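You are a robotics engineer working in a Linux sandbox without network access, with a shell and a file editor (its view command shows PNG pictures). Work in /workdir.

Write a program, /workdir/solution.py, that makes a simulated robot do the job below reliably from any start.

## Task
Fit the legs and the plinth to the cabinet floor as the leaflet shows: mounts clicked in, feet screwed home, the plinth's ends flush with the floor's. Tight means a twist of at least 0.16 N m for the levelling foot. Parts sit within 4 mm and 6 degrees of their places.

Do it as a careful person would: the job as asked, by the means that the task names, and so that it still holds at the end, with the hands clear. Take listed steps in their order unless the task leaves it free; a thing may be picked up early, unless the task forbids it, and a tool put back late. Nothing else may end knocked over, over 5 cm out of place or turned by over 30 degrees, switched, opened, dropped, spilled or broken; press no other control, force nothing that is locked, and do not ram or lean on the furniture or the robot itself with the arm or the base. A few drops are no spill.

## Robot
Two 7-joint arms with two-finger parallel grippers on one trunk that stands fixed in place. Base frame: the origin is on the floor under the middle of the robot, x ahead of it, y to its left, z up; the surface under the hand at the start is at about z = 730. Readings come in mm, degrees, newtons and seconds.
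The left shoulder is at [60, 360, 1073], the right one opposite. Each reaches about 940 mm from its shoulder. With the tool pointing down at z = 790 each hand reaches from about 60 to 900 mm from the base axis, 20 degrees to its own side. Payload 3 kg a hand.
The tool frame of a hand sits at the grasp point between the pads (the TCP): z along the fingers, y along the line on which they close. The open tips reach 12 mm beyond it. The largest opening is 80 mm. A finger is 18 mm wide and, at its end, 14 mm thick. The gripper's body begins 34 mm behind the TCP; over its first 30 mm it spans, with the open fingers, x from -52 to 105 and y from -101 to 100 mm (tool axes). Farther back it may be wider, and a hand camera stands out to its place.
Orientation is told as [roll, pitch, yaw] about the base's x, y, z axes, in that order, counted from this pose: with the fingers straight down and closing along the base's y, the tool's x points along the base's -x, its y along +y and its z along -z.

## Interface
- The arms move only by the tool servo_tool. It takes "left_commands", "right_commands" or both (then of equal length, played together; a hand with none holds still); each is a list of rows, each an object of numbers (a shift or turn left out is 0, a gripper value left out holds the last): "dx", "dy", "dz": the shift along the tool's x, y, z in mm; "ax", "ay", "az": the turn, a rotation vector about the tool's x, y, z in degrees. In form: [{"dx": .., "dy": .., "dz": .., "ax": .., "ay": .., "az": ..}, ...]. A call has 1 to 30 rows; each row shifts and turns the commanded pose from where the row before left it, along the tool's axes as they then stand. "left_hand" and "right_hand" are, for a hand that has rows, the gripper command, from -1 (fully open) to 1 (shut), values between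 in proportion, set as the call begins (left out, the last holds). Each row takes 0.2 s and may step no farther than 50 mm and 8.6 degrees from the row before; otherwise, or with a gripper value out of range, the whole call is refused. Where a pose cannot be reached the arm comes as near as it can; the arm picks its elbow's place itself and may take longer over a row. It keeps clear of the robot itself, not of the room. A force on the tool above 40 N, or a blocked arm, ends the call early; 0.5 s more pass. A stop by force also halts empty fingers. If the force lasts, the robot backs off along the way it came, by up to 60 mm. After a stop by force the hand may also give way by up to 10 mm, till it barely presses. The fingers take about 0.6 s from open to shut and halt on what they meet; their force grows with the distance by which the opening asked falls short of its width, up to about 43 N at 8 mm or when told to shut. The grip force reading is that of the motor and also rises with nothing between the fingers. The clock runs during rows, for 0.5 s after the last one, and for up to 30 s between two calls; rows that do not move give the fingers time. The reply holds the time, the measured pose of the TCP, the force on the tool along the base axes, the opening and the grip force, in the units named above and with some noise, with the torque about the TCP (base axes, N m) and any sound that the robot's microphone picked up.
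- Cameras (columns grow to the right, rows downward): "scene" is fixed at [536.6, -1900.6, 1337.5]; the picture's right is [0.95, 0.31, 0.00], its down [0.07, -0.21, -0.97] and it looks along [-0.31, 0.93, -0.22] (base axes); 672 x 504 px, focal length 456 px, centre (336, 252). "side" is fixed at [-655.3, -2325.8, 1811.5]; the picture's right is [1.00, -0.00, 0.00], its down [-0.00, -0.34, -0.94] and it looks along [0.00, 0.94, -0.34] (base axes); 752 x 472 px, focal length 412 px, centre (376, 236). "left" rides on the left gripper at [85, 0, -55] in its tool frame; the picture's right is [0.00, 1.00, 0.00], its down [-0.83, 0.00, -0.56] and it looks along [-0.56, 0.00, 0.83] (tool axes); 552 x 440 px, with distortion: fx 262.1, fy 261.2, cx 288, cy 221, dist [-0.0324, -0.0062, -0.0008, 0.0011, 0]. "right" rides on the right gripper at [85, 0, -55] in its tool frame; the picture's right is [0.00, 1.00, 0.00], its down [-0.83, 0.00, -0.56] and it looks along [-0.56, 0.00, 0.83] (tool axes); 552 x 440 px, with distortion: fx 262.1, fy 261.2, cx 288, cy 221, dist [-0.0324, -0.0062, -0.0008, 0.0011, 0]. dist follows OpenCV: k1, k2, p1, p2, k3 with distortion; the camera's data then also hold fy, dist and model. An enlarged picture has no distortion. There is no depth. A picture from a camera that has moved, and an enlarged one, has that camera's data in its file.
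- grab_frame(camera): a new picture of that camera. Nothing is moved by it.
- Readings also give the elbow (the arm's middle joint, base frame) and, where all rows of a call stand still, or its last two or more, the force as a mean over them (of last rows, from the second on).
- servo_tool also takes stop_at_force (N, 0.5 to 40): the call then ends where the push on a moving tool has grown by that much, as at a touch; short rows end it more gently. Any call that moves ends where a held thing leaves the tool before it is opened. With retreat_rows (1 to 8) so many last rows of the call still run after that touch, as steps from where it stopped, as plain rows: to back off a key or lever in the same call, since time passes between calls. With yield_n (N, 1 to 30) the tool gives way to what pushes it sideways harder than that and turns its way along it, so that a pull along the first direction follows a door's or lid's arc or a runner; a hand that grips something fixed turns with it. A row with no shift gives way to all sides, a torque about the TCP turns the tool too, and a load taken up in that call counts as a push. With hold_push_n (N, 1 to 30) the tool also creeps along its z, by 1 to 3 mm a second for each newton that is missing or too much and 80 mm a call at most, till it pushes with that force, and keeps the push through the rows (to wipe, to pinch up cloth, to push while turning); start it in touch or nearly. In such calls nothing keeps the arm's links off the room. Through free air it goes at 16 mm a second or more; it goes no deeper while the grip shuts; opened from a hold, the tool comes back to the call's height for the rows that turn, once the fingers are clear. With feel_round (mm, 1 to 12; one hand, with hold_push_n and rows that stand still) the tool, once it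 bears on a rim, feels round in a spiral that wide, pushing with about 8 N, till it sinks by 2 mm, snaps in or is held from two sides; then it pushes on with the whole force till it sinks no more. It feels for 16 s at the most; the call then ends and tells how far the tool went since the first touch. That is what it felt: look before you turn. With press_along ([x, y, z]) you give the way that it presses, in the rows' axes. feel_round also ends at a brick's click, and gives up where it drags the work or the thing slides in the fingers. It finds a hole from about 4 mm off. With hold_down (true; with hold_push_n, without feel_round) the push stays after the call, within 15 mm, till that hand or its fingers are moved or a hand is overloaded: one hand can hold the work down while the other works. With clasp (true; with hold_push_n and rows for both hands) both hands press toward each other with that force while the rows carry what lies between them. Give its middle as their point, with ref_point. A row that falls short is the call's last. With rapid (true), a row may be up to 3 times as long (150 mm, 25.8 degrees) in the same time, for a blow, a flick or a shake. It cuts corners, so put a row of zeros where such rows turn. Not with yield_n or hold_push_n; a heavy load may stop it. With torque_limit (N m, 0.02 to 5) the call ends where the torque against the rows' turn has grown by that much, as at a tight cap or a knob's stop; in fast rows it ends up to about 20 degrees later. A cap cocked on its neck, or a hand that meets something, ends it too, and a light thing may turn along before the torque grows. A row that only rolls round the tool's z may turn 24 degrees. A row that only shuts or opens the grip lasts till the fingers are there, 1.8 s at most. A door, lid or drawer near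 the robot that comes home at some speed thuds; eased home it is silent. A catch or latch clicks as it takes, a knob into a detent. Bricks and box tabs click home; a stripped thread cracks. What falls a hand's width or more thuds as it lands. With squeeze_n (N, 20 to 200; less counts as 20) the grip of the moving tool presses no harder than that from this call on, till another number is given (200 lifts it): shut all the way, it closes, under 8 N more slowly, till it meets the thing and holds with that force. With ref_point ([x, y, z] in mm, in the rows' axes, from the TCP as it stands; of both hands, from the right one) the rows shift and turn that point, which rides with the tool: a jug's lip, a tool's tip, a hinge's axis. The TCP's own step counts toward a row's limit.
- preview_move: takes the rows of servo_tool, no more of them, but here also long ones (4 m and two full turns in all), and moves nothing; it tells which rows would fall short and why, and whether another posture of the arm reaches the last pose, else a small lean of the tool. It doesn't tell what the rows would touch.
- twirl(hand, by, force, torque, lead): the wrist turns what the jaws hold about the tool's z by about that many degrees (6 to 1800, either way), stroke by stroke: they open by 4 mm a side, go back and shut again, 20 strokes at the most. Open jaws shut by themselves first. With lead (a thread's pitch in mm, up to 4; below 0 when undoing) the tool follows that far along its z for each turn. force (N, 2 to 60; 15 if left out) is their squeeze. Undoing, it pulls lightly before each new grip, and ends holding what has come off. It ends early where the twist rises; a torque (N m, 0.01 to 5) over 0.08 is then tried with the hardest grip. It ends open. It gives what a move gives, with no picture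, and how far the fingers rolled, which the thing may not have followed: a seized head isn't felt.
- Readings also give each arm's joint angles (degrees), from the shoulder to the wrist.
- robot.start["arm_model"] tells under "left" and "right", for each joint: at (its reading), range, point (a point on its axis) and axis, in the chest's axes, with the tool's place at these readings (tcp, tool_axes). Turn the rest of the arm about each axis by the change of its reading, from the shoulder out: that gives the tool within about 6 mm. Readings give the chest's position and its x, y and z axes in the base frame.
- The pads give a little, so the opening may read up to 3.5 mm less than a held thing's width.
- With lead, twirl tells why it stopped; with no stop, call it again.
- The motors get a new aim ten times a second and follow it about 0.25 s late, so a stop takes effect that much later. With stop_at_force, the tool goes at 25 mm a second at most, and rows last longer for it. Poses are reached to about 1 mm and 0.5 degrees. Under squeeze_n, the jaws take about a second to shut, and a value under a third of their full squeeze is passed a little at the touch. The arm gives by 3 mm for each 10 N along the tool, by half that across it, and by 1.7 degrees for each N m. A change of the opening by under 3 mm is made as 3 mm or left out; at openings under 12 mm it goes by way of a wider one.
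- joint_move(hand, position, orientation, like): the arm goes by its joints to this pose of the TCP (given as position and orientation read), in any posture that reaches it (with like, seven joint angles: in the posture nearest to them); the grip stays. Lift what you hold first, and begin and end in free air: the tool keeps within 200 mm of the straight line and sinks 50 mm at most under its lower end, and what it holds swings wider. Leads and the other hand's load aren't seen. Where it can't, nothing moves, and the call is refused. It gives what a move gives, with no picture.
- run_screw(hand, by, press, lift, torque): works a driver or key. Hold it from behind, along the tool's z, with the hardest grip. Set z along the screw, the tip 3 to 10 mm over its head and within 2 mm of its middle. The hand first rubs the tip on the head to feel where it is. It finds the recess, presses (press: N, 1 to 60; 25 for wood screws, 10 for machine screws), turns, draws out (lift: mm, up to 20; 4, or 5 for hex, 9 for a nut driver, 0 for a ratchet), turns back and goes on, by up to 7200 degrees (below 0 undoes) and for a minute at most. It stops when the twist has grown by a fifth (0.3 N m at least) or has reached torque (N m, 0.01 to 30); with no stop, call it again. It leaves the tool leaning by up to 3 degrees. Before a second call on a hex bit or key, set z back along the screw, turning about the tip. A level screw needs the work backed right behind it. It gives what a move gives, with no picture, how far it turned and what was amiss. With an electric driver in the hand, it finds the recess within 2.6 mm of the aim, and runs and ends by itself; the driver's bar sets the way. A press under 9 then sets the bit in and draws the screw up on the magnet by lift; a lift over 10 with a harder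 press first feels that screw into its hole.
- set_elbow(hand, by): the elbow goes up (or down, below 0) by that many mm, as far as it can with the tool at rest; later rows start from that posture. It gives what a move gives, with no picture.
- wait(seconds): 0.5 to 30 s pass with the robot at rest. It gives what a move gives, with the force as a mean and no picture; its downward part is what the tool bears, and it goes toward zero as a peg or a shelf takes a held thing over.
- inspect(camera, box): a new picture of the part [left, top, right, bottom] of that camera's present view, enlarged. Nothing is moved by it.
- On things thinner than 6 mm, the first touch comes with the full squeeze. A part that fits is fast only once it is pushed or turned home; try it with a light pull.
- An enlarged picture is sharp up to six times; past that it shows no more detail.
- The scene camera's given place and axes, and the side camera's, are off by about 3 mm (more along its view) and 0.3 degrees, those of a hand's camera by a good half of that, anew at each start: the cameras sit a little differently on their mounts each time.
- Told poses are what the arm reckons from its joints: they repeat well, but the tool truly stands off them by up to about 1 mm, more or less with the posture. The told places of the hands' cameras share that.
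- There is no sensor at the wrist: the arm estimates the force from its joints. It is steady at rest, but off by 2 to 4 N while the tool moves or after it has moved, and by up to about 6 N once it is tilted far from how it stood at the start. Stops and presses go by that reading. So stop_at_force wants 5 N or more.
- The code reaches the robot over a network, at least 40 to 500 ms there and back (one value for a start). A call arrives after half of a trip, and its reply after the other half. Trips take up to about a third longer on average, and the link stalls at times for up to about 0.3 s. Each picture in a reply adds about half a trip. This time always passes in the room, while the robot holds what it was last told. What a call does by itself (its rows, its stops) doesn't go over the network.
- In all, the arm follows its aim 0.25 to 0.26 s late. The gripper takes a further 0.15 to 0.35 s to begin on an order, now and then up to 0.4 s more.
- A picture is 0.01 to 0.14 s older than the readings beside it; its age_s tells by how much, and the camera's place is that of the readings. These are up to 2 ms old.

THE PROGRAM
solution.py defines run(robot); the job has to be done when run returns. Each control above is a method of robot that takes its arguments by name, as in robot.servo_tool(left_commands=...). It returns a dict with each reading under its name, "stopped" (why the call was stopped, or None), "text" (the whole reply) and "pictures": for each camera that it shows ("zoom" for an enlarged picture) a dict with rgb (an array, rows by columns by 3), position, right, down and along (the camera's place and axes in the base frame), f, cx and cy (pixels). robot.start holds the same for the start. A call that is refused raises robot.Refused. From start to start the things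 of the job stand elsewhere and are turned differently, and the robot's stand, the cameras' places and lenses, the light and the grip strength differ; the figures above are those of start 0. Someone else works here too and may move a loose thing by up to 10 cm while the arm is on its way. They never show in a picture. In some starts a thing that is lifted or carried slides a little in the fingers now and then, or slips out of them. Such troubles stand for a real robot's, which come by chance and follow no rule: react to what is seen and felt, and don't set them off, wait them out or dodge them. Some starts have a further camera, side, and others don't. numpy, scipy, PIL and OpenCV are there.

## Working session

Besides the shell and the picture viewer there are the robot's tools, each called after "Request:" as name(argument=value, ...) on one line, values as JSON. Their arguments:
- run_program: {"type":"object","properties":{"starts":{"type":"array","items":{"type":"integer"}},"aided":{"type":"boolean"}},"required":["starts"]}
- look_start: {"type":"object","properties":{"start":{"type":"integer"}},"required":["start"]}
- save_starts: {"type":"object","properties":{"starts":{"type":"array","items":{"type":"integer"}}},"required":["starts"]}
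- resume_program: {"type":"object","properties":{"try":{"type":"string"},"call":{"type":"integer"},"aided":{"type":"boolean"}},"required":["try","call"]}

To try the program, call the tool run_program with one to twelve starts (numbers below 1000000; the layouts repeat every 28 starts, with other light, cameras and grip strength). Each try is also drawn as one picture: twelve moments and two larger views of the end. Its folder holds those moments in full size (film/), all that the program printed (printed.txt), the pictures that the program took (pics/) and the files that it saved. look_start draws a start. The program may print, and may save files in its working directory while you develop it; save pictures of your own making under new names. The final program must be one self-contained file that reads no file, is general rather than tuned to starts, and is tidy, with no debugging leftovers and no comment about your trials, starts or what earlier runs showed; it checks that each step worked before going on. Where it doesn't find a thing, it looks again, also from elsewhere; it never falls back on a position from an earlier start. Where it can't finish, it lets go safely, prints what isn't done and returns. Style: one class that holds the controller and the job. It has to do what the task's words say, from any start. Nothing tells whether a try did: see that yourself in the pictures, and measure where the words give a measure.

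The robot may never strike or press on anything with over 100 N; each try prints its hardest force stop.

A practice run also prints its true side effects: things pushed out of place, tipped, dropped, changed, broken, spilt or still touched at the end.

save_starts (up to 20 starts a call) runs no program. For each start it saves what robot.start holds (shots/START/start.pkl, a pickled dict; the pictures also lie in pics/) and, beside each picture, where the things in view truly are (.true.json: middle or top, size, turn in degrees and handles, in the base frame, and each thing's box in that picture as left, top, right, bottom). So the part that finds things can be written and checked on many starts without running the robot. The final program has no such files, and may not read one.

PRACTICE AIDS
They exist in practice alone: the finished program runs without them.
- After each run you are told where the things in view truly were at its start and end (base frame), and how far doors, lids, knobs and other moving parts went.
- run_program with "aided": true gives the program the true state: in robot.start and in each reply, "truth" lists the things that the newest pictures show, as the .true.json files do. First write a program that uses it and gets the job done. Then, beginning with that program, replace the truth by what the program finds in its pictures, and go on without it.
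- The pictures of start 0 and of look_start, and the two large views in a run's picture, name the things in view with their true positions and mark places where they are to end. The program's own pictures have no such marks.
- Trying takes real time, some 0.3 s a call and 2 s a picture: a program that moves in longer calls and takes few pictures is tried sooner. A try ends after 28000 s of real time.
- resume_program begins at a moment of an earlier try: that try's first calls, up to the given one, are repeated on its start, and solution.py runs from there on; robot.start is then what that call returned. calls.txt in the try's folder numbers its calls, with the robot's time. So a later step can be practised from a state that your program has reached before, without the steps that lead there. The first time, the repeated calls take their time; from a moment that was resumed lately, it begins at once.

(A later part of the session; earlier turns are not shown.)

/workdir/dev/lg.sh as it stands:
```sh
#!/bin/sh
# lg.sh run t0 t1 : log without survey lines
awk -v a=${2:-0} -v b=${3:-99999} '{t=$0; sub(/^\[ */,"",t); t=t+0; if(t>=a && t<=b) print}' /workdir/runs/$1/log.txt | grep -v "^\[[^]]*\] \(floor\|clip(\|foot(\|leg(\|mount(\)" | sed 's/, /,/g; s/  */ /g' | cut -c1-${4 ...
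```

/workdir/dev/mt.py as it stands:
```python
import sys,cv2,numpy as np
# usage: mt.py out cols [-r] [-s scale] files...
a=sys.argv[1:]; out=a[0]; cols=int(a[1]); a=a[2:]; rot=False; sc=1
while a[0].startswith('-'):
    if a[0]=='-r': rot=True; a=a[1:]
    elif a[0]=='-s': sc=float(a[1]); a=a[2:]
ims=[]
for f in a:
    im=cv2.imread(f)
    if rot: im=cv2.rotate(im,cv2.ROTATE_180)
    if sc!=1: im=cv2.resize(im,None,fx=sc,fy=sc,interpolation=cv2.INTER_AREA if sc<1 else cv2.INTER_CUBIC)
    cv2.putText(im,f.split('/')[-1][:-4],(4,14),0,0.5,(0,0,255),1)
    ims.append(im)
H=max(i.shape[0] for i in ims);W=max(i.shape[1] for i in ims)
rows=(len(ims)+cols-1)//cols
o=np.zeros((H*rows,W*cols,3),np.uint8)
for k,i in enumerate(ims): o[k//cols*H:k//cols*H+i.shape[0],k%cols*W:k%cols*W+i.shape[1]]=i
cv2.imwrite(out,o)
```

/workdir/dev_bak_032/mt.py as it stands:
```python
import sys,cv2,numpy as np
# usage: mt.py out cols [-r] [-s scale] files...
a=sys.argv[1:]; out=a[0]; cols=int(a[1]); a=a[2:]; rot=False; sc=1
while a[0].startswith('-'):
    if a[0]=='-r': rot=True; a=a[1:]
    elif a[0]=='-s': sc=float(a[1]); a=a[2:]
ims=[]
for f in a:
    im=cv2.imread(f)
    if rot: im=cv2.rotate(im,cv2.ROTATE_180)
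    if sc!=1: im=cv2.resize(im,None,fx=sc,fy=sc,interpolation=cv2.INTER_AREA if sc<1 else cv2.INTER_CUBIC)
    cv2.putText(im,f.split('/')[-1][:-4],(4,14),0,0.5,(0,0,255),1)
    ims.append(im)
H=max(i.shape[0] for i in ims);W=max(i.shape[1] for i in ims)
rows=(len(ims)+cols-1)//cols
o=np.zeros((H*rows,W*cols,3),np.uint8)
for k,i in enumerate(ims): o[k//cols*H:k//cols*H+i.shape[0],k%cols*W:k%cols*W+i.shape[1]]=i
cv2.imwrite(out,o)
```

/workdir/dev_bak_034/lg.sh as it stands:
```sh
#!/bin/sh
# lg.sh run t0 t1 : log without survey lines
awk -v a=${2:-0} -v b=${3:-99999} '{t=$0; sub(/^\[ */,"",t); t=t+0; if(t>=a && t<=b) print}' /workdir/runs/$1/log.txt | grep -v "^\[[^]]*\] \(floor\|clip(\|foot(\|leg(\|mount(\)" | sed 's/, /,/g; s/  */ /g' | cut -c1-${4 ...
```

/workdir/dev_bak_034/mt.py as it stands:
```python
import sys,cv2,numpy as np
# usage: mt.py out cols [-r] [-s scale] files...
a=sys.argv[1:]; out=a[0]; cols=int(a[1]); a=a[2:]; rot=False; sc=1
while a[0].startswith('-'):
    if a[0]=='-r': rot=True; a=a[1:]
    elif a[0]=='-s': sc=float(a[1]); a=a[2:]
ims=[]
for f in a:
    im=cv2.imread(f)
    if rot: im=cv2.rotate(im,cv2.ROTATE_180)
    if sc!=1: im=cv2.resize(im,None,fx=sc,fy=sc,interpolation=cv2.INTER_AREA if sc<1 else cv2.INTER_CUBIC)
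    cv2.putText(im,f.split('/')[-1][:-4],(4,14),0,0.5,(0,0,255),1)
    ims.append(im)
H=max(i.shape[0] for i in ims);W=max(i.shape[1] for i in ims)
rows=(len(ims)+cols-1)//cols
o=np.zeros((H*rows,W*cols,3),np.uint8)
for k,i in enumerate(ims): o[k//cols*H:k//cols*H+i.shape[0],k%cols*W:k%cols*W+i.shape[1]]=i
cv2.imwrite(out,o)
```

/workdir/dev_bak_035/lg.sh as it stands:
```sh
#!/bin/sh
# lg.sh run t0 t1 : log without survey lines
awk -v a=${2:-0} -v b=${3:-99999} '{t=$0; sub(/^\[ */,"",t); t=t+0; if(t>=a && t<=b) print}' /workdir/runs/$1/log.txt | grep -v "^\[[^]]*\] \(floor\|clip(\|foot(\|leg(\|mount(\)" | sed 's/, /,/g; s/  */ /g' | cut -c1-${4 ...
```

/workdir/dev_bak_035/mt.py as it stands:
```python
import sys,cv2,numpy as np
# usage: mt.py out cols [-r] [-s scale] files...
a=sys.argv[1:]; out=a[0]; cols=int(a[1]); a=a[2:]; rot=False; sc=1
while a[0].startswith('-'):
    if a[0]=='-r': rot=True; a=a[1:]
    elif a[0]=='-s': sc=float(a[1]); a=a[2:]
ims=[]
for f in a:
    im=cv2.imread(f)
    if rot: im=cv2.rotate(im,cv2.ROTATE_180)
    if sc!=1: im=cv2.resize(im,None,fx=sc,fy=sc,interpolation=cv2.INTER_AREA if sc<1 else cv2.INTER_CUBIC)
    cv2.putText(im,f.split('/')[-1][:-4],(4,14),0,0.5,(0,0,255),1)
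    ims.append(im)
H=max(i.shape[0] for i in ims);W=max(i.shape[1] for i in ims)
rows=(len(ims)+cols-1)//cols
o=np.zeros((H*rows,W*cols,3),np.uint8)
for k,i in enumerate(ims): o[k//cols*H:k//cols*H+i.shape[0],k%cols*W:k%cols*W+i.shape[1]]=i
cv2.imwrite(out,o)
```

```bash
cd /workdir; python3 dev/mt.py /tmp/a.png 3 runs/035_start8/f004.jpg runs/035_start8/f005.jpg $(ls runs/035_start8/pics/*.png | sed -n 1,12p | tail -8 | head -4); ls runs/035_start8/pics | head -30
```

```text
000_left.json
000_left.png
000_right.json
000_right.png
000_scene.json
000_scene.png
000_side.json
000_side.png
009_left.json
009_left.png
012_left.json
012_left.png
016_left.json
016_left.png
019_left.json
019_left.png
026_right.json
026_right.png
029_right.json
029_right.png
034_right.json
034_right.png
037_right.json
037_right.png
046_zoom.json
046_zoom.png
058_zoom.json
058_zoom.png
066_zoom.json
066_zoom.png
```

View /tmp/a.png

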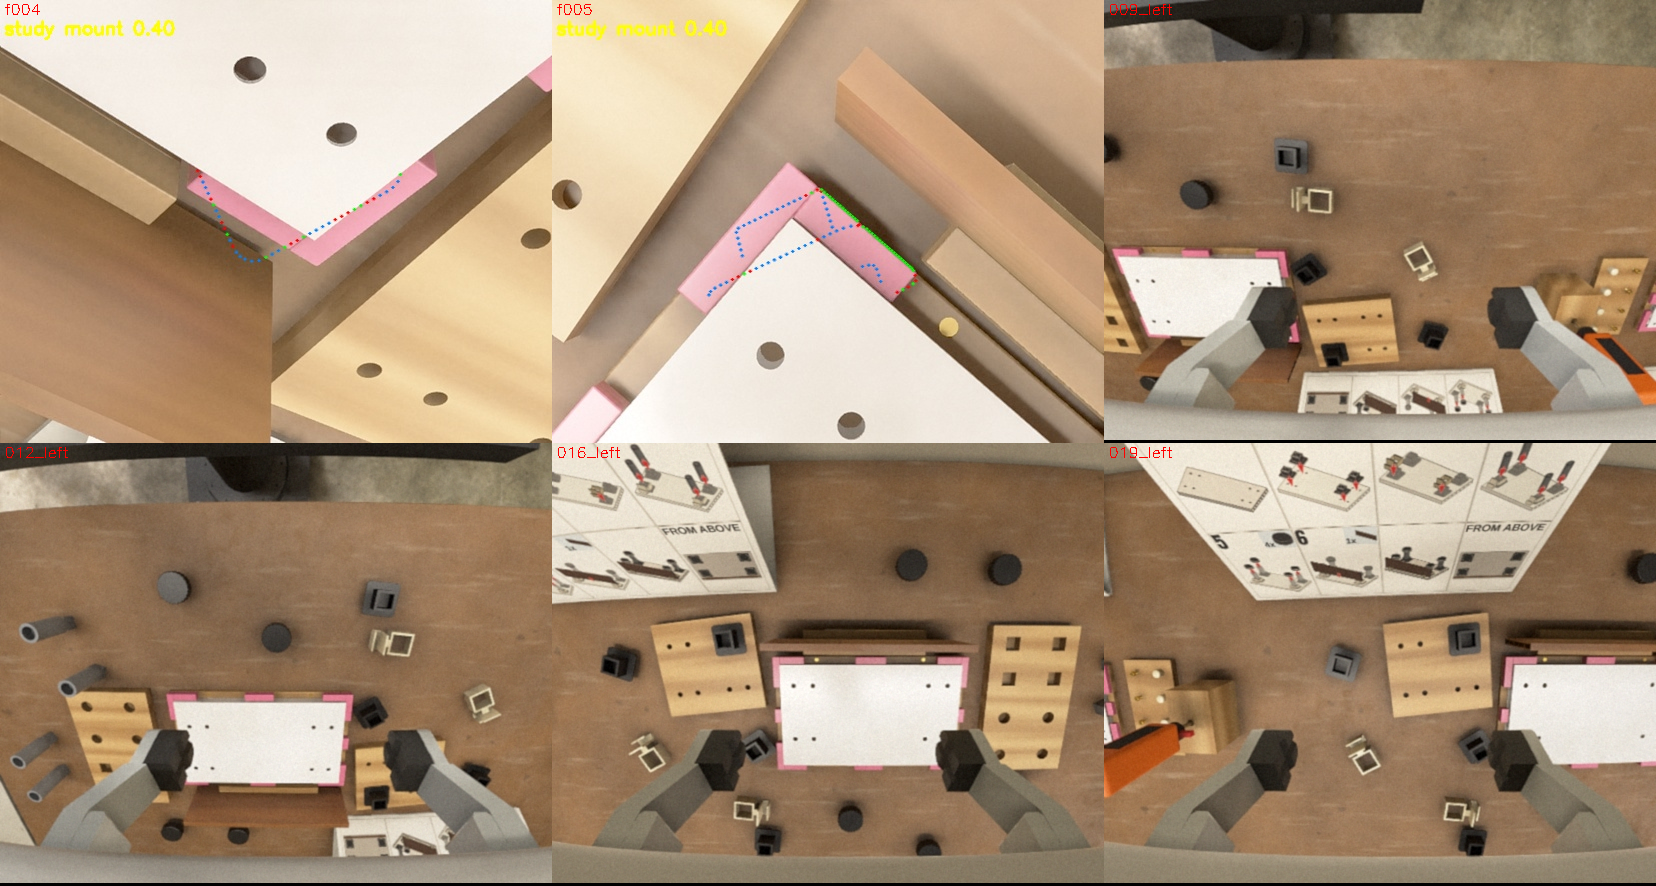

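```bash
cd /workdir; dev/lg.sh 035_start11 330 416 190 | tail -32; python3 dev/mt.py /tmp/b.png 3 runs/035_start11/f03[5-9].jpg runs/035_start11/f040.jpg runs/035_start11/f041.jpg runs/035_start11/f047.jpg runs/035_start11/f049.jpg
```

```text
[ 340s] hover 9 miss [-0.12 0.12 0.32] [ 0.2 -0.05 -0.15]
[ 343s] bear [-0.07,-0.02,20.68] [-2.3 -0.2 15.2]
[ 345s] enter clip [0.36,0.08,-0.42] (rim 21) [-4. 4.6 27.4]
[ 348s] pressed [ 0.5 0.12 -0.42] [-5.3 5.5 29.7] 
[ 359s] f032 fitted clip 0.83 d[0.7,0.4,0.7] r[0.1,0.0,-0.4]
[ 359s] pick clip [448.0,253.0,746.0] lean 0 left yaw -31 tilt 0 z 744.5 cost 2.7 real 374
[ 368s] f033 examine clip 0.94 d[0.9,-0.9,-1.9] r[0.0,0.1,0.1]
[ 385s] f034 held clip 0.82 d[-1.5,-0.6,-3.1] r[-0.0,-0.4,-0.0]
[ 385s] f035 seat mount 0.77 d[-3.1,1.9,-1.1] r[-0.0,-0.1,-0.2]
[ 387s] f036 held clip 0.83 d[-0.0,-0.1,0.3] r[-0.0,0.1,-0.0]
[ 387s] f037 line clip 0.84 d[0.1,-0.0,0.1] r[-0.0,0.0,-0.0]
[ 387s] f038 seat mount 0.86 d[-2.8,1.8,-0.4] r[0.0,-0.0,0.0]
[ 394s] f039 line clip 0.73 d[0.0,-0.8,2.6] r[-0.0,0.2,-0.0]
[ 394s] f040 seat mount 0.94 d[-1.8,4.5,2.4] r[0.0,-0.2,-0.3]
[ 394s] way [ 1.36 -0.03 -5. ]
[ 409s] hover 8 miss [-0.13 0.1 -0.09] [-0.08 0.03 -0.22]
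[ 413s] bear [0.6,-0.34,20.69] [-2.2 -1.6 17.8]
[ 415s] enter clip [1.67,-0.44,17.89] (rim 21) [-3.2 0.5 30.1]
[ 416s] f041 held clip 0.81 d[0.5,-0.0,2.7] r[-0.0,6.1,-0.0]
```

View /tmp/b.png

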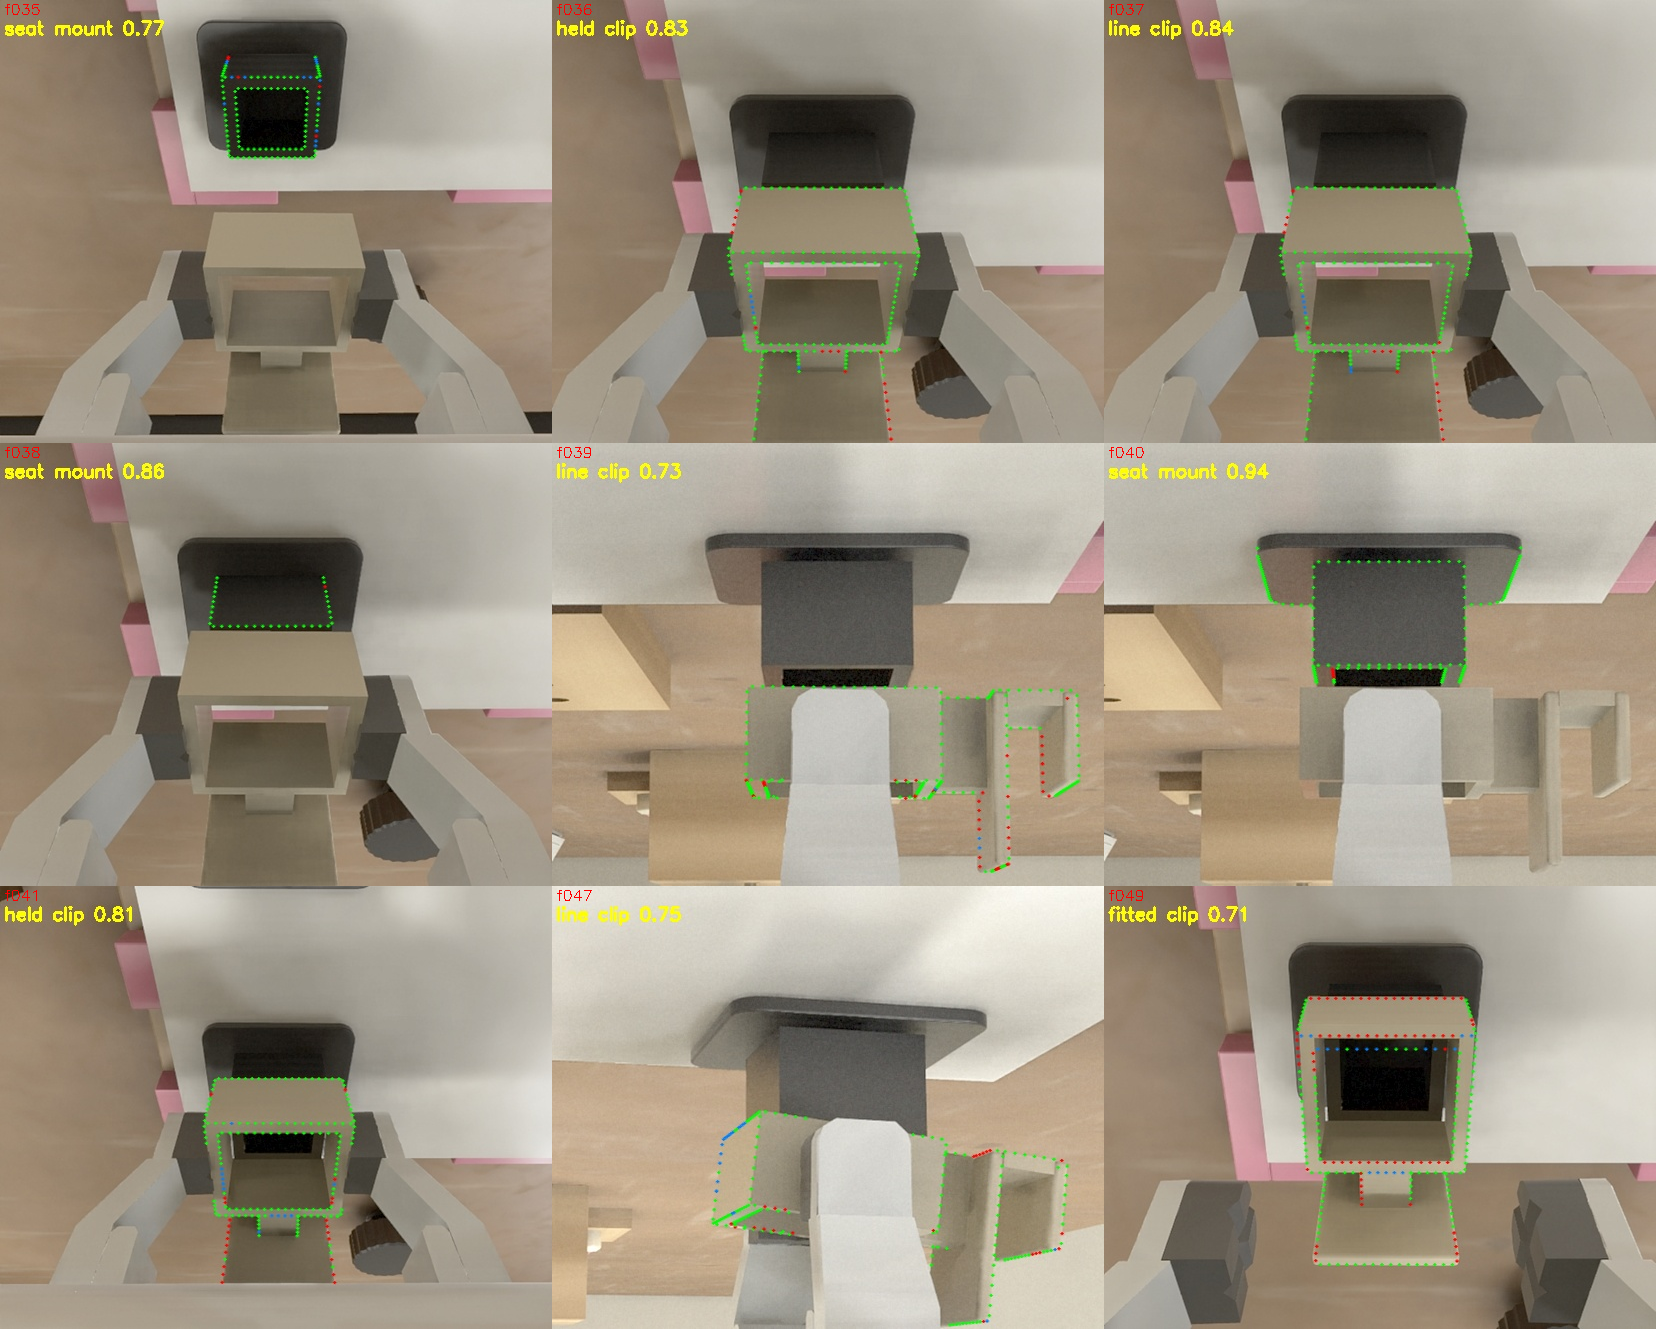

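```bash
cd /workdir; for d in runs/03[2-5]_start*; do grep -B1 -A1 "\] bear" $d/log.txt | grep -v "^--" | sed 's/, /,/g; s/  */ /g' | awk -v d=$(basename $d) '/hover/{h=$0; sub(/.*miss/,"",h)} /bear/{b=$0; sub(/.*bear/,"",b)} /enter/{e=$0; sub(/.*clip/,"",e); sub(/\(rim 21\)/,"",e); print d, "H",h,"B",b,"E",e}' ; done | cut -c1-170
```

```text
032_start1 H  [-0.07 0.02 -0.19] [-0.01 0.23 -0.03] B  [-0.3 -0.34 17.81] [ 2.3 4.1 10.1] E  [ 0.12 0.16 -0.69] (rim 21.0) [-8. -0.7 31.1]
032_start1 H  [-0.04 0.16 -0.19] [ 0.08 0.07 -0.08] B  [-0.7 -0.34 14.1 ] [3. 0.6 6.1] E  [-0.45 -0.42 -0.79] (rim 21.0) [-4. -1.4 30.7]
032_start14 H  [-0.15 0.11 -0.08] [-0.11 -0.15 -0.15] B  [-0.17 0.26 19.68] [ 0.4 -0.9 15.5] E  [-0.2 0.16 -0.62] (rim 21.0) [-4.1 1.7 27.8]
032_start14 H  [-0.01 0.09 0.15] [-0.09 0.12 -0.05] B  [-0.06 0.05 17.56] [ 0.7 -0.2 9.8] E  [ 0.07 -0.15 -0.54] (rim 21.0) [-8. 7.8 29.7]
032_start15 H  [ 0.02 0.1 -0.23] [ 0.13 -0.1 -0.16] B  [-0.14 0.78 18.73] [ 0.2 0.5 12.4] E  [ 1.18 0.44 15.53] (rim 21.0) [-2.2 6. 27.6]
032_start19 H  [0.14 0.08 0.17] [-0.15 0.12 0.08] B  [-0.35 0.09 17.34] [ 1.7 -3.2 6.3] E  [-0.21 -0.03 -0.05] (rim 21.0) [-5.9 4.9 28.8]
032_start19 H  [-0.07 0.05 0.16] [-0.24 0.01 -0.21] B  [-0.34 0.36 17.63] [ 1.3 -2.1 11.6] E  [-0.14 -0.02 0.03] (rim 21.0) [-4. 0.9 29.5]
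032_start2 H  [ 0.1 -0.02 0.39] [-0.12 -0.05 0.04] B  [-0.64 0.19 16.62] [ 2. -2.2 8.2] E  [-0.46 -0.01 -0.29] (rim 21.0) [-4.2 3.6 28.6]
032_start21 H  [ 0.19 -0.01 0.07] [ 0.03 -0.01 -0.01] B  [-0.48 -0.13 20.81] [-3.2 -2.8 16.2] E  [-0.04 0.16 -0.07] (rim 21.0) [-1.8 -0.4 22. ]
032_start21 H  [ 0.13 0.06 -0.5 ] [0.11 0.17 0.25] B  [ 0.35 -0.27 23.31] [ 0.2 1.1 21.2] E  [ 0.74 -1.04 21.22] (rim 21.0) [-1.6 1.3 27.6]
032_start21 H  [ 0.18 0.08 -0.02] [ 0.1 -0.25 0.13] B  [-0.67 0.53 16.02] [3.7 2.8 2.6] E  [-0.17 0.73 -1.58] (rim 21.0) [-4.9 8.5 31.3]
032_start25 H  [-0.07 -0.09 -0.32] [-0.02 -0.15 0.22] B  [ 1.600e-01 -1.000e-02 2.092e+01] [-1.9 -2.6 20.4] E  [ 0.92 -0.09 18.63] (rim 21.0) [-1.3 -3.1 28.1]
032_start5 H  [-0.09 0.1 0.23] [ 0.09 -0.04 0.2 ] B  [-0.07 -0.34 17.07] [2.2 2.1 8.5] E  [-0.17 -0.24 -0.23] (rim 21.0) [-5.2 -4.8 30.8]
032_start5 H  [ 0.01 -0.17 -0.2 ] [-0.21 0.17 0.11] B  [-0.66 -0.2 16.54] [ 4.4 0.8 11.3] E  [-0.36 0.18 -0.29] (rim 21.0) [-0.9 4. 28.3]
032_start9 H  [-0.08 -0.03 -0.34] [-0.12 -0.03 -0.23] B  [ 0.7 0.14 20.44] [ 0. -2.1 22.6] E  [ 0.77 0.04 20.44] (rim 21.0) [-2.2 -0.9 29.7]
032_start9 H  [-0.03 -0.09 -0.06] [ 0.07 -0.05 0.2 ] B  [-0.19 0.17 19.96] [ 0.5 -1.8 21.8] E  [ 0.2 0.16 19.16] (rim 21.0) [-2. -0.3 28.6]
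032_start9 H  [-0. -0.09 -0.49] [-0.05 -0.07 -0.09] B  [-1.06 0.88 14.89] [ 2.6 -2.5 9. ] E  [-0.59 1.09 -1.2 ] (rim 21.0) [-4.3 1.1 30.4]
032_start9 H  [ 0.11 -0.05 0.25] [-0.11 0.09 0.09] B  [ 0.44 -0.17 25.05] [ 0. -3.6 25.9] E  [ 0.6 -0.3 24.85] (rim 21.0) [-2.5 -1.2 31.6]
032_start9 H  [-0.16 0.04 -0.4 ] [-0.13 -0.14 0.09] B  [-2.00e-02 1.30e-01 2.08e+01] [ 0.7 -2.2 19. ] E  [ 0.41 -0.47 19.7 ] (rim 21.0) [-0.7 -0.7 28.8]
034_start0 H  [-0.05 -0.05 -0.24] [ 0.01 0.13 -0.03] B  [-0.41,-0.08,16.04] [ 1.2 0.7 13. ] E  [-0.67,0.07,-0.16]  [-4.1 -2.5 28.1]
034_start0 H  [ 0.05 0.14 -0.18] [-0.19 0.04 0.2 ] B  [-0.23,-0.06,18.68] [-0.3 0.8 15. ] E  [0.09,0.21,-0.22]  [-4.1 -1.8 28.6]
034_start10 H  [-0.16 0.08 0.43] [0.08 0.02 0.08] B  [0.06,0.16,21.07] [ 0. -1.3 21. ] E  [0.19,0.03,21.07]  [-0.9 1.2 30.7]
034_start10 H  [ 0.16 -0.05 -0.03] [ 0. 0.23 -0.23] B  [-0.44,0.17,15.83] [ 0. -1.3 9. ] E  [-0.68,-0.08,-0.27]  [-5.2 5. 29.5]
034_start12 H  [ 0.09 -0.06 -0.42] [ 0.11 0.02 -0.14] B  [0.27,-0.15,17.8] [-1. -0.5 14.1] E  [0.34,0.15,-0.19]  [-3.7 -1.8 31.2]
034_start12 H  [ 0.04 -0.05 -0.05] [-0.19 -0.21 0.08] B  [-0.04,0.3,20.25] [-1.1 2.4 14.6] E  [0.14,0.58,0.05]  [-3. -2. 29.1]
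034_start14 H  [-0.03 0.03 -0.28] [ 0.11 0.13 -0.11] B  [-0.2,-0.25,17.88] [ 1.7 -1.6 13.6] E  [0.47,-0.49,-0.42]  [-3.9 0.9 28.9]
034_start14 H  [-0.05 0.05 -0.09] [-0.16 -0.21 -0.17] B  [-0.47,-0.14,20.52] [-4.4 -0.3 19.3] E  [-0.35,-0.0,4.51]  [ 0.3 0.9 13.2]
034_start3 H  [-0.11 -0.08 0.21] [ 0.21 -0.06 0.34] B  [0.27,0.18,21.1] [ 0.9 -0.1 16.7] E  [0.47,0.41,20.0]  [-2.5 -4.8 28.8]
034_start3 H  [0.1 0.07 0.56] [-0.09 0.13 -0.12] B  [-0.3,0.18,16.55] [ 2.2 -0.5 9.2] E  [-0.1,0.16,-0.15]  [-7.3 -2.6 31. ]
034_start4 H  [-0.06 0.06 0.07] [ 0.11 -0.16 -0.23] B  [-0.51,0.23,15.52] [ 3.4 1.1 10.3] E  [-0.73,0.13,-0.17]  [-9. 0.2 29.1]
034_start4 H  [-0.12 -0.06 0.05] [-0.12 0. -0.08] B  [-0.08,0.13,18.46] [ 1.9 2.4 13.8] E  [-0.0,0.26,-0.14]  [-2.6 -2.8 29. ]
034_start6 H  [ 0.11 0.1 -0.2 ] [-0.11 0.02 0.23] B  [-0.12,-0.12,18.19] [ 1.3 -2.1 13. ] E  [0.29,-0.09,-0.31]  [-5.8 0.9 29.2]
034_start6 H  [0.1 0.02 0.1 ] [-0.01 -0.07 0.14] B  [-0.34,0.39,17.81] [-0.2 -2.3 7.5] E  [-0.24,0.02,-0.29]  [-6.2 5.6 30.3]
034_start8 H  [-0.04 0. 0.32] [ 0.03 -0.2 0.19] B  [0.07,0.19,18.97] [ 0.8 0.3 11.8] E  [-0.26,0.09,-0.22]  [-4.1 5.3 29.8]
034_start8 H  [ 0.09 -0.02 0.26] [-0.19 0.18 -0.04] B  [-0.03,0.17,19.02] [ 0.5 1.1 15.3] E  [0.14,0.04,-0.36]  [-3.3 3.8 27.3]
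035_start11 H  [-0.12 0.12 0.32] [ 0.2 -0.05 -0.15] B  [-0.07,-0.02,20.68] [-2.3 -0.2 15.2] E  [0.36,0.08,-0.42]  [-4. 4.6 27.4]
035_start11 H  [-0.13 0.1 -0.09] [-0.08 0.03 -0.22] B  [0.6,-0.34,20.69] [-2.2 -1.6 17.8] E  [1.67,-0.44,17.89]  [-3.2 0.5 30.1]
035_start12 H  [-0.03 0.13 -0.33] [-0.1 0.07 0.19] B  [-0.08,-0.21,17.84] [0.8 2.3 9.3] E  [-0.5,-0.39,-0.26]  [-1.2 6.7 29. ]
035_start12 H  [-0.06 -0. 0.22] [0.01 0.2 0.12] B  [0.13,-0.02,19.27] [-0.9 3.6 15.6] E  [-0.29,0.15,0.18]  [-5.8 -0.6 28.1]
035_start13 H  [-0.02 -0.06 0.02] [-0.03 -0.19 0.07] B  [0.0,-0.05,20.19] [ 2. -1.5 15.5] E  [-0.18,-0.45,-0.12]  [-1.6 1.2 26.7]
035_start14 H  [ 0.13 0.03 -0.04] [-0.11 -0.22 -0.14] B  [-0.38,0.25,18.64] [-0.8 0.1 13.9] E  [-0.41,0.43,-0.16]  [-5.4 0.2 28.2]
035_start14 H  [-0.18 -0. -0.32] [-0.09 0.01 -0.24] B  [0.04,0.04,20.82] [-1. -1. 20.1] E  [0.46,0.19,2.34]  [ 0.1 -1.2 17.6]
035_start16 H  [ 0.07 -0. -0.28] [ 0.01 0.12 -0.2 ] B  [-0.51,0.18,15.69] [ 2.8 -0.8 7.2] E  [-0.86,0.1,-0.12]  [-3.4 4.9 30. ]
035_start16 H  [ 0.01 0.1 -0.13] [ 0.03 0.19 -0.25] B  [-0.07,0.02,17.34] [ 1.9 2.5 14.2] E  [-0.5,0.2,-0.37]  [-1.3 2.8 29.3]
035_start22 H  [-0.07 0.07 -0.46] [0.16 0.12 0.2 ] B  [-0.01,0.31,16.74] [ 1. -1.5 9. ] E  [-0.31,-0.24,-0.36]  [-6.1 7.4 30.2]
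035_start22 H  [ 0.13 -0.1 -0.51] [-0.14 -0.2 -0.2 ] B  [0.12,0.29,18.5] [ 1.4 -1. 13.7] E  [-0.11,-0.21,-0.1]  [-4.3 3. 29.9]
035_start26 H  [-0.12 -0.01 -0. ] [0.22 0.32 0.17] B  [0.18,-0.27,21.76] [-0.8 0.5 24.1] E  [0.32,-0.25,21.55]  [-2.6 1.2 29.6]
035_start26 H  [ 0.13 0.13 -0.09] [0.06 0.52 0. ] B  [0.52,-0.45,20.25] [-0.2 -2.1 20.1] E  [0.59,-1.91,12.23]  [-2.1 -2.5 25.1]
035_start26 H  [0.12 0.04 0.23] [ 0.11 -0.17 0.04] B  [-0.36,0.09,19.88] [ 1.9 0.7 14.1] E  [-0.46,-0.09,-0.22]  [-2.9 5.3 30. ]grep: runs/033_start15/log.txt: No such file or directory
```

```bash
cd /workdir; for s in 12 22 23; do echo == $s; grep -E "DROP|Setback|shove|strays|study|left the tool|passed its limit|pop|thud" runs/035_start$s/log.txt | sed 's/, /,/g; s/  */ /g' | awk '!(/study/ && (n++%2))' | cut -c1-170 | head -60; done
```

```text
== 12
[ 183s] Setback: a mount isn't where it was.
[ 227s] strays [('mount',1795,[548.0,410.0,746.0],16)]
[ 255s] f013 study mount 0.55 d[-3.0,-4.4,-5.5] r[125.9,100.9,-56.8] at [545.0,406.0,740.0] l153 true mount [-0.0,4.0,7.0] l25
[ 290s] servo_tool right [705.5,-8.6,949.0] F[0.8,0.8,1.4] gap 79.9 thud 
[ 291s] DROP mount at [777. -9. 950.]
[ 291s] Setback: dropped.
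[ 433s] servo_tool left [396.2,-194.2,994.1] F[0.9,5.1,0.4] gap 79.4 thud 
[ 436s] DROP mount at [427. -65. 985.]
[ 436s] Setback: dropped.
[ 482s] strays [('mount',2245,[425.0,-74.0,746.0],133)]
[ 504s] f022 study mount 0.39 d[2.3,-2.9,4.7] r[44.1,49.0,-49.3] at [427.0,-77.0,751.0] l115 true mount [-3.0,-1.0,0.0] l118
[ 534s] servo_tool right [399.0,-10.3,898.7] F[-1.0,2.0,0.8] gap 79.9 thud 
[ 536s] DROP mount at [399. -11. 950.]
[ 536s] Setback: dropped.
[ 581s] strays [('mount',2986,[439.0,-62.0,746.0],180)]
[ 609s] f025 study mount 0.58 d[-3.2,1.1,3.7] r[-1.2,-1.3,-0.9] at [436.0,-60.0,750.0] l178 true mount [0.0,-1.0,-3.0] l180
[ 691s] Setback: the arm fell short.
[ 1231s] DROP foot at [ 644. -161. 868.]
[ 1231s] Setback: dropped.
[ 1271s] strays [('foot',152,[725.0,-160.0,782.0],97),('foot',155,[724.0,-168.0,778.0],97),('foot',-822,[716.0,-281.0,774.0],75),('foot',870,[640.0,-161.0,846.0],0)]
[ 1287s] f081 study foot 0.61 d[2.2,-1.2,4.0] r[-7.2,3.6,134.2] at [642.0,-162.0,850.0] l6 true foot [-1.0,0.0,-3.0] l0
[ 1321s] Setback: the seat for a foot wasn't seen.
[ 1378s] strays [('foot',1056,[401.0,9.0,766.0],0),('foot',-909,[716.0,-281.0,774.0],75),('foot',-18,[725.0,-68.0,790.0],97)]
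[ 1394s] f092 study foot 0.27 d[-8.0,3.7,14.2] r[-69.9,74.2,61.9] at [393.0,13.0,780.0] l95 true t leg [2.0,-2.0,-11.0] l0
[ 1414s] Setback: a leg isn't in its seat.
[ 1455s] strays [('leg',1462,[398.0,10.0,766.0],0),('foot',1088,[401.0,7.0,766.0],0),('leg',-1155,[719.0,-278.0,782.0],164),('foot',-912,[716.0,-281.0,774.0],75),('leg',-
[ 1475s] f096 study leg 0.31 d[-2.9,1.0,2.4] r[0.8,1.2,-4.6] at [395.0,11.0,768.0] l1 true t leg [-0.0,0.0,1.0] l0
[ 1475s] strays [('foot',950,[397.0,15.0,834.0],154),('foot',-912,[716.0,-281.0,774.0],75),('foot',-29,[725.0,-85.0,790.0],97)]
[ 1491s] f098 study foot 0.64 d[-2.0,-3.9,-14.2] r[-140.1,-87.4,30.3] at [395.0,11.0,820.0] l2 true foot [0.0,0.0,-2.0] l0
[ 1615s] servo_tool right [496.8,202.1,827.4] F[-0.2,-1.3,4.9] gap 45.6 stopped in row 11 (right hand): the force on the tool passed its limit at 48 N (the readings are f
[ 1615s] Setback: the hand met something: stopped in row 11 (right hand): the force on the tool passed its limit at 48 N (the readings are from after the stop); the comma
[ 1670s] strays [('leg',1771,[494.0,205.0,766.0],0),('foot',1064,[497.0,208.0,766.0],83),('leg',-1166,[719.0,-276.0,782.0],164),('foot',-901,[716.0,-278.0,774.0],75),('le
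[ 1688s] f105 study leg 0.32 d[-0.0,-0.1,9.6] r[131.5,122.9,-1.2] at [494.0,205.0,776.0] l179 true t leg [0.0,-1.0,-7.0] l0
[ 1688s] strays [('foot',814,[496.0,203.0,830.0],171),('foot',-901,[716.0,-278.0,774.0],75),('foot',-31,[725.0,-40.0,794.0],97)]
[ 1702s] f107 study foot 0.58 d[-0.4,2.2,-7.9] r[121.5,115.9,3.8] at [495.0,205.0,822.0] l3 true foot [-1.0,-1.0,-4.0] l0
[ 1750s] servo_tool left [398.4,132.9,824.7] F[1.0,1.6,0.1] gap 46.1 stopped in row 11 (left hand): the force on the tool passed its limit at 62 N (the readings are from 
[ 1750s] Setback: the hand met something: stopped in row 11 (left hand): the force on the tool passed its limit at 62 N (the readings are from after the stop); the comman
[ 1804s] strays [('leg',2102,[395.0,133.0,778.0],0),('foot',1547,[404.0,130.0,782.0],9),('leg',0,[724.0,-45.0,782.0],129),('foot',-8,[724.0,-42.0,790.0],97),('leg',-1164,
[ 1823s] f110 study leg 0.41 d[-0.9,0.1,2.8] r[132.9,120.9,-0.0] at [394.0,133.0,781.0] l180 true t leg [1.0,0.0,-12.0] l0
[ 1823s] strays [('foot',864,[397.0,134.0,830.0],180),('foot',-8,[724.0,-42.0,790.0],97),('foot',-899,[716.0,-281.0,774.0],75)]
[ 1838s] f112 study foot 0.66 d[-1.5,-1.5,-9.5] r[138.6,113.7,1.0] at [395.0,132.0,821.0] l1 true foot [-0.0,1.0,-3.0] l0
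[ 1895s] servo_tool left [497.3,199.9,824.1] F[2.2,4.1,-0.3] gap 47.0 stopped in row 11 (left hand): the force on the tool passed its limit at 53 N (the readings are from
[ 1895s] Setback: the hand met something: stopped in row 11 (left hand): the force on the tool passed its limit at 53 N (the readings are from after the stop); the comman
[ 1949s] strays [('leg',2038,[490.0,200.0,778.0],0),('foot',1240,[496.0,200.0,782.0],0),('leg',-1144,[719.0,-281.0,782.0],164),('foot',-890,[714.0,-281.0,778.0],75),('leg
[ 1967s] f115 study leg 0.42 d[-1.0,1.5,-8.2] r[-0.1,-0.7,2.3] at [489.0,201.0,770.0] l1 true t leg [1.0,-0.0,-1.0] l0
[ 1967s] strays [('foot',921,[491.0,200.0,830.0],180),('foot',-890,[714.0,-281.0,778.0],75),('foot',-25,[724.0,-57.0,790.0],97)]
[ 1982s] f117 study foot 0.68 d[-0.6,1.9,-10.0] r[127.8,125.4,0.7] at [490.0,202.0,820.0] l1 true foot [-0.0,-1.0,-2.0] l0
[ 2034s] servo_tool right [439.0,128.3,949.4] F[-0.1,0.2,-1.6] gap 79.9 thud 
[ 2035s] DROP foot at [461. 161. 950.]
[ 2035s] Setback: dropped.
[ 2075s] strays [('leg',1737,[458.0,154.0,766.0],0),('foot',1061,[466.0,157.0,766.0],77),('leg',55,[542.0,61.0,750.0],66),('foot',53,[522.0,66.0,754.0],95),('leg',-1140,[
[ 2093s] f120 study leg 0.32 d[0.6,0.4,10.5] r[-135.2,-118.3,1.2] at [459.0,154.0,776.0] l179 true t leg [-1.0,1.0,-7.0] l0
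[ 2093s] strays [('foot',799,[459.0,155.0,830.0],180),('foot',44,[524.0,66.0,754.0],95),('foot',-898,[716.0,-281.0,774.0],75),('foot',-13,[724.0,-79.0,790.0],97)]
[ 2109s] f122 study foot 0.60 d[-0.3,0.7,-8.4] r[-139.6,-112.2,-2.9] at [459.0,156.0,822.0] l2 true foot [-1.0,-1.0,-4.0] l0
[ 2157s] servo_tool left [475.0,252.4,823.2] F[0.4,3.1,-0.6] gap 46.1 stopped in row 11 (left hand): the force on the tool passed its limit at 51 N (the readings are from
[ 2157s] Setback: the hand met something: stopped in row 11 (left hand): the force on the tool passed its limit at 51 N (the readings are from after the stop); the comman
[ 2215s] strays [('leg',1603,[472.0,254.0,766.0],0),('foot',996,[475.0,248.0,766.0],90),('leg',-1148,[722.0,-276.0,782.0],164),('foot',-884,[716.0,-281.0,774.0],75),('leg
[ 2236s] f125 study leg 0.42 d[-2.2,1.1,2.1] r[126.5,128.0,0.3] at [470.0,255.0,768.0] l180 true t leg [1.0,-0.0,1.0] l0
[ 2236s] strays [('foot',1208,[472.0,255.0,830.0],180),('foot',-884,[716.0,-281.0,774.0],75),('foot',-29,[724.0,-51.0,790.0],97)]
[ 2251s] f127 study foot 0.70 d[-0.4,-0.9,-8.8] r[131.9,119.5,-0.7] at [471.0,254.0,821.0] l2 true foot [-0.0,1.0,-3.0] l0
== 22
[ 74s] Setback: a mount isn't where it was.
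[ 157s] servo_tool right [721.2,-161.8,896.3] F[1.0,0.6,2.0] gap 79.6 thud 
[ 158s] DROP mount at [ 721. -162. 950.]
[ 158s] Setback: dropped.
[ 199s] strays [('mount',2009,[747.0,-150.0,762.0],26),('mount',32,[502.0,-85.0,750.0],114)]
[ 222s] f005 study mount 0.55 d[-10.6,4.3,3.1] r[-62.7,27.8,-61.4] at [736.0,-145.0,765.0] l71 true mount [3.0,-3.0,-0.0] l71
[ 342s] servo_tool left [392.7,-194.2,990.9] F[-0.7,0.1,0.3] gap 79.9 thud 
[ 343s] DROP mount at [ 405. -152. 988.]
[ 343s] Setback: dropped.
[ 385s] strays [('mount',2821,[381.0,-264.0,746.0],20),('mount',34,[502.0,-82.0,750.0],114)]
[ 409s] f016 study mount 0.52 d[-8.4,-1.5,-1.9] r[-10.2,20.9,-87.1] at [372.0,-265.0,744.0] l26 true mount [5.0,-2.0,3.0] l25
[ 491s] servo_tool left [579.9,13.2,953.6] F[-1.5,-0.9,-0.6] gap 79.9 thud 
[ 492s] DROP mount at [511. -62. 967.]
[ 492s] Setback: dropped.
[ 531s] strays [('mount',2831,[381.0,-263.0,746.0],20),('mount',29,[502.0,-82.0,750.0],114)]
[ 557s] f025 study mount 0.51 d[-8.7,-2.1,-2.2] r[-10.2,21.0,-87.1] at [372.0,-265.0,744.0] l26 true mount [5.0,-2.0,3.0] l25
[ 593s] servo_tool left [720.3,62.4,897.6] F[-0.7,0.2,0.4] gap 79.9 thud 
[ 594s] DROP mount at [721. 62. 950.]
[ 594s] Setback: dropped.
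[ 633s] strays [('mount',2857,[381.0,-264.0,746.0],20),('mount',2427,[708.0,69.0,758.0],26),('mount',26,[502.0,-85.0,750.0],114),('mount',-448,[781.0,54.0,854.0],85)]
[ 665s] f029 study mount 0.51 d[-8.6,-1.8,-1.7] r[-10.2,20.9,-87.1] at [372.0,-265.0,744.0] l26 true mount [5.0,-2.0,3.0] l25
[ 665s] strays [('mount',2427,[708.0,69.0,758.0],26),('mount',26,[502.0,-85.0,750.0],114),('mount',95,[383.0,-258.0,746.0],26),('mount',-448,[781.0,54.0,854.0],85)]
[ 692s] f031 study mount 0.48 d[-0.3,-0.8,8.2] r[-56.0,131.0,-8.3] at [707.0,68.0,766.0] l166 true mount [-3.0,-0.0,7.0] l25
[ 778s] servo_tool right [375.1,-268.9,756.3] F[-0.1,0.3,3.3] gap 29.9 stopped in row 1 (right hand): the force on the tool passed its limit at 59 N (the readings are fro
[ 789s] Setback: the mount's pegs weren't seen.
[ 935s] servo_tool right [622.8,-161.0,950.0] F[-0.3,1.4,2.3] gap 79.9 thud 
[ 936s] DROP clip at [ 562. -123. 950.]
[ 936s] Setback: dropped.
[ 975s] strays [('clip',1488,[562.0,-45.0,770.0],16),('clip',1285,[550.0,-44.0,766.0],94)]
[ 1015s] f050 study clip 0.60 d[-5.3,-3.4,0.6] r[-14.6,-19.0,-173.3] at [556.0,-49.0,771.0] l1 true clip [3.0,-1.0,2.0] l0
[ 1428s] Setback: the seat for a leg wasn't seen.
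[ 1482s] strays [('leg',2099,[443.0,84.0,766.0],0),('leg',-262,[510.0,-80.0,766.0],156),('leg',-153,[774.0,17.0,766.0],180)]
[ 1500s] f100 study leg 0.58 d[-1.1,2.1,-0.7] r[0.2,-0.2,-0.6] at [442.0,86.0,765.0] l0 true t leg [3.0,-1.0,4.0] l0
[ 1541s] Setback: the seat for a leg wasn't seen.
[ 1595s] strays [('leg',1945,[447.0,17.0,766.0],0),('leg',-233,[511.0,-80.0,766.0],156)]
[ 1613s] f112 study leg 0.61 d[-2.5,1.4,0.8] r[0.0,0.5,0.3] at [444.0,19.0,767.0] l0 true t leg [4.0,1.0,2.0] l0
[ 1656s] Setback: the seat for a leg wasn't seen.
[ 1709s] strays [('leg',1895,[447.0,19.0,774.0],0),('leg',-249,[511.0,-80.0,766.0],156)]
[ 1726s] f124 study leg 0.61 d[-2.0,1.4,-7.9] r[0.0,0.4,-0.5] at [445.0,21.0,766.0] l0 true t leg [3.0,1.0,3.0] l0
[ 1768s] Setback: the seat for a leg wasn't seen.
[ 1822s] strays [('leg',1930,[449.0,19.0,770.0],0),('leg',-251,[511.0,-80.0,766.0],156)]
[ 1841s] f136 study leg 0.53 d[-0.2,6.7,-5.4] r[0.2,0.2,-0.1] at [449.0,26.0,765.0] l0 true t leg [0.0,-4.0,4.0] l0
[ 1885s] Setback: the seat for a leg wasn't seen.
[ 1940s] strays [('leg',1890,[445.0,21.0,766.0],0),('leg',-263,[511.0,-80.0,766.0],156)]
[ 1958s] f148 study leg 0.61 d[-1.7,0.6,0.4] r[0.0,0.4,-0.2] at [443.0,22.0,766.0] l0 true t leg [4.0,1.0,3.0] l0
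[ 2002s] Setback: the seat for a leg wasn't seen.
[ 2056s] strays [('leg',1896,[447.0,22.0,766.0],0),('leg',-280,[511.0,-80.0,766.0],156)]
[ 2073s] f160 study leg 0.61 d[-1.6,-0.6,0.4] r[0.0,0.5,-0.7] at [445.0,21.0,766.0] l0 true t leg [4.0,2.0,3.0] l0
[ 2116s] Setback: the seat for a leg wasn't seen.
[ 2171s] strays [('leg',1804,[447.0,17.0,766.0],0),('leg',-240,[511.0,-80.0,766.0],156)]
[ 2187s] f172 study leg 0.60 d[-2.2,2.8,0.5] r[0.1,0.5,-0.3] at [445.0,20.0,766.0] l0 true t leg [3.0,1.0,3.0] l0
[ 2231s] Setback: the seat for a leg wasn't seen.
[ 2289s] strays [('leg',1858,[447.0,19.0,774.0],0),('leg',-244,[511.0,-80.0,766.0],156),('leg',-140,[773.0,28.0,766.0],180)]
[ 2307s] f184 study leg 0.61 d[-2.9,1.8,-7.1] r[0.0,0.5,-0.1] at [444.0,21.0,767.0] l1 true t leg [3.0,1.0,2.0] l0
[ 2350s] Setback: the seat for a leg wasn't seen.
[ 2404s] strays [('leg',1920,[444.0,19.0,770.0],0),('leg',-238,[511.0,-80.0,766.0],156)]
[ 2420s] f196 study leg 0.54 d[0.6,0.8,-2.2] r[0.1,0.5,-2.1] at [445.0,20.0,768.0] l0 true t leg [2.0,1.0,1.0] l0
[ 2464s] Setback: the seat for a leg wasn't seen.
[ 2519s] strays [('leg',1905,[444.0,19.0,770.0],0),('leg',-265,[511.0,-80.0,766.0],156)]
[ 2537s] f208 study leg 0.55 d[-0.1,1.6,-1.9] r[0.1,0.6,-0.2] at [444.0,21.0,768.0] l1 true t leg [2.0,1.0,1.0] l0
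== 23
[ 95s] servo_tool right [389.9,82.1,971.1] F[0.1,0.6,1.7] gap 80.0 thud 
[ 97s] DROP mount at [384. -30. 950.]
[ 97s] Setback: dropped.
[ 143s] strays []
[ 228s] servo_tool left [502.3,172.1,968.8] F[1.6,0.8,-1.5] gap 79.7 thud 
[ 229s] DROP mount at [550. 334. 958.]
[ 229s] Setback: dropped.
[ 273s] strays [('mount',2976,[403.0,260.0,746.0],180),('mount',-178,[458.0,249.0,798.0],72)]
[ 300s] f003 study mount 0.59 d[-1.8,0.9,4.9] r[0.2,-0.8,-2.2] at [401.0,260.0,751.0] l179 true clip [9.0,63.0,-4.0] l0
[ 300s] strays []
[ 376s] Setback: the mount isn't between the fingers.
[ 427s] strays []
[ 582s] servo_tool left [670.9,-113.6,884.8] F[0.3,-1.0,-0.6] gap 80.0 thud 
[ 583s] DROP mount at [ 671. -113. 937.]
[ 583s] Setback: dropped.
[ 631s] strays [('mount',3009,[723.0,-170.0,750.0],171),('mount',180,[735.0,-138.0,786.0],128)]
[ 662s] f014 study mount 0.66 d[-1.6,2.2,0.8] r[-2.7,10.1,-174.6] at [722.0,-168.0,751.0] l176 true t leg [76.0,-26.0,18.0] l0
[ 662s] strays [('mount',74,[731.0,-166.0,746.0],26)]
[ 727s] Setback: no part that is needed can be gripped.
[ 787s] strays [('mount',-182,[770.0,122.0,762.0],85),('mount',-181,[767.0,115.0,758.0],85),('mount',-180,[769.0,130.0,766.0],85),('mount',-176,[769.0,132.0,766.0],85)]
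[ 934s] servo_tool right [670.8,-160.4,949.9] F[1.2,2.2,-0.1] gap 80.0 thud 
[ 935s] DROP mount at [ 723. -168. 879.]
[ 935s] Setback: dropped.
[ 981s] strays [('mount',1765,[716.0,-160.0,750.0],72),('mount',-53,[752.0,-88.0,830.0],101)]
[ 1012s] f023 study mount 0.43 d[-5.1,-0.4,-1.4] r[-5.1,42.3,3.1] at [711.0,-161.0,749.0] l115 true mount [0.0,2.0,2.0] l118
[ 1012s] strays [('mount',-148,[752.0,-85.0,790.0],97)]
[ 1099s] servo_tool left [380.6,191.6,950.2] F[2.0,-0.6,0.2] gap 79.7 thud 
[ 1101s] DROP mount at [380. 201. 950.]
[ 1101s] Setback: dropped.
[ 1146s] strays [('mount',3010,[403.0,114.0,746.0],16),('mount',1790,[717.0,-160.0,746.0],26),('mount',-58,[749.0,-91.0,830.0],101)]
[ 1180s] f026 study mount 0.52 d[0.3,1.7,-4.6] r[-139.7,20.5,-14.3] at [403.0,116.0,741.0] l150 true mount [-2.0,-4.0,6.0] l25
[ 1180s] strays [('mount',1790,[717.0,-160.0,746.0],26),('mount',-58,[749.0,-91.0,830.0],101)]
[ 1204s] f028 study mount 0.40 d[-4.3,-1.6,3.2] r[-10.4,96.4,-18.6] at [712.0,-162.0,749.0] l122 true mount [-1.0,3.0,2.0] l118
[ 1204s] strays []
[ 1283s] Setback: the mount isn't between the fingers.
[ 1335s] strays [('mount',2971,[404.0,114.0,746.0],16),('mount',1783,[717.0,-158.0,746.0],16),('mount',-42,[749.0,-91.0,830.0],101),('mount',-173,[770.0,126.0,766.0],85)]
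[ 1370s] f032 study mount 0.52 d[-4.8,-2.1,3.5] r[10.2,-33.2,89.8] at [399.0,112.0,749.0] l32 true mount [2.0,0.0,-2.0] l25
[ 1370s] strays [('mount',1783,[717.0,-158.0,746.0],16),('mount',-42,[749.0,-91.0,830.0],101),('mount',70,[403.0,112.0,742.0],0),('mount',-173,[770.0,126.0,766.0],85)]
[ 1398s] f034 study mount 0.35 d[-3.9,7.3,-1.3] r[-112.1,58.8,-40.3] at [713.0,-150.0,745.0] l132 true mount [-2.0,-9.0,6.0] l118
[ 1398s] strays [('mount',70,[403.0,112.0,742.0],0),('mount',-173,[770.0,126.0,766.0],85),('mount',-167,[769.0,124.0,766.0],85),('mount',36,[715.0,-156.0,746.0],123)]
[ 1576s] Setback: a mount isn't where it was.
[ 1625s] strays []
[ 1710s] Setback: the mount isn't between the fingers.
[ 1760s] strays [('mount',12,[446.0,-116.0,758.0],108)]
[ 1894s] Setback: a mount isn't where it was.
[ 1943s] strays []
[ 2032s] Setback: the mount isn't between the fingers.
[ 2083s] strays [('mount',3,[446.0,-118.0,758.0],101)]
[ 2163s] Setback: a mount isn't where it was.
[ 2213s] strays []
[ 2319s] Setback: the mount isn't between the fingers.
[ 2369s] strays []
[ 2445s] Setback: no part that is needed can be gripped.
[ 2512s] strays [('mount',-158,[770.0,128.0,762.0],85),('mount',-171,[769.0,126.0,762.0],85),('mount',208,[200.0,198.0,854.0],117)]
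[ 2546s] f065 study mount 0.19 d[9.8,13.9,-0.6] r[-23.2,-17.1,-11.6] at [210.0,212.0,853.0] l143 true mount [-41.0,7.0,-115.0] l60
[ 2635s] Setback: the mount isn't between the fingers.
[ 2684s] strays []
[ 2791s] Setback: the mount isn't between the fingers.
[ 2843s] strays []
[ 2933s] Setback: the mount isn't between the fingers.
```

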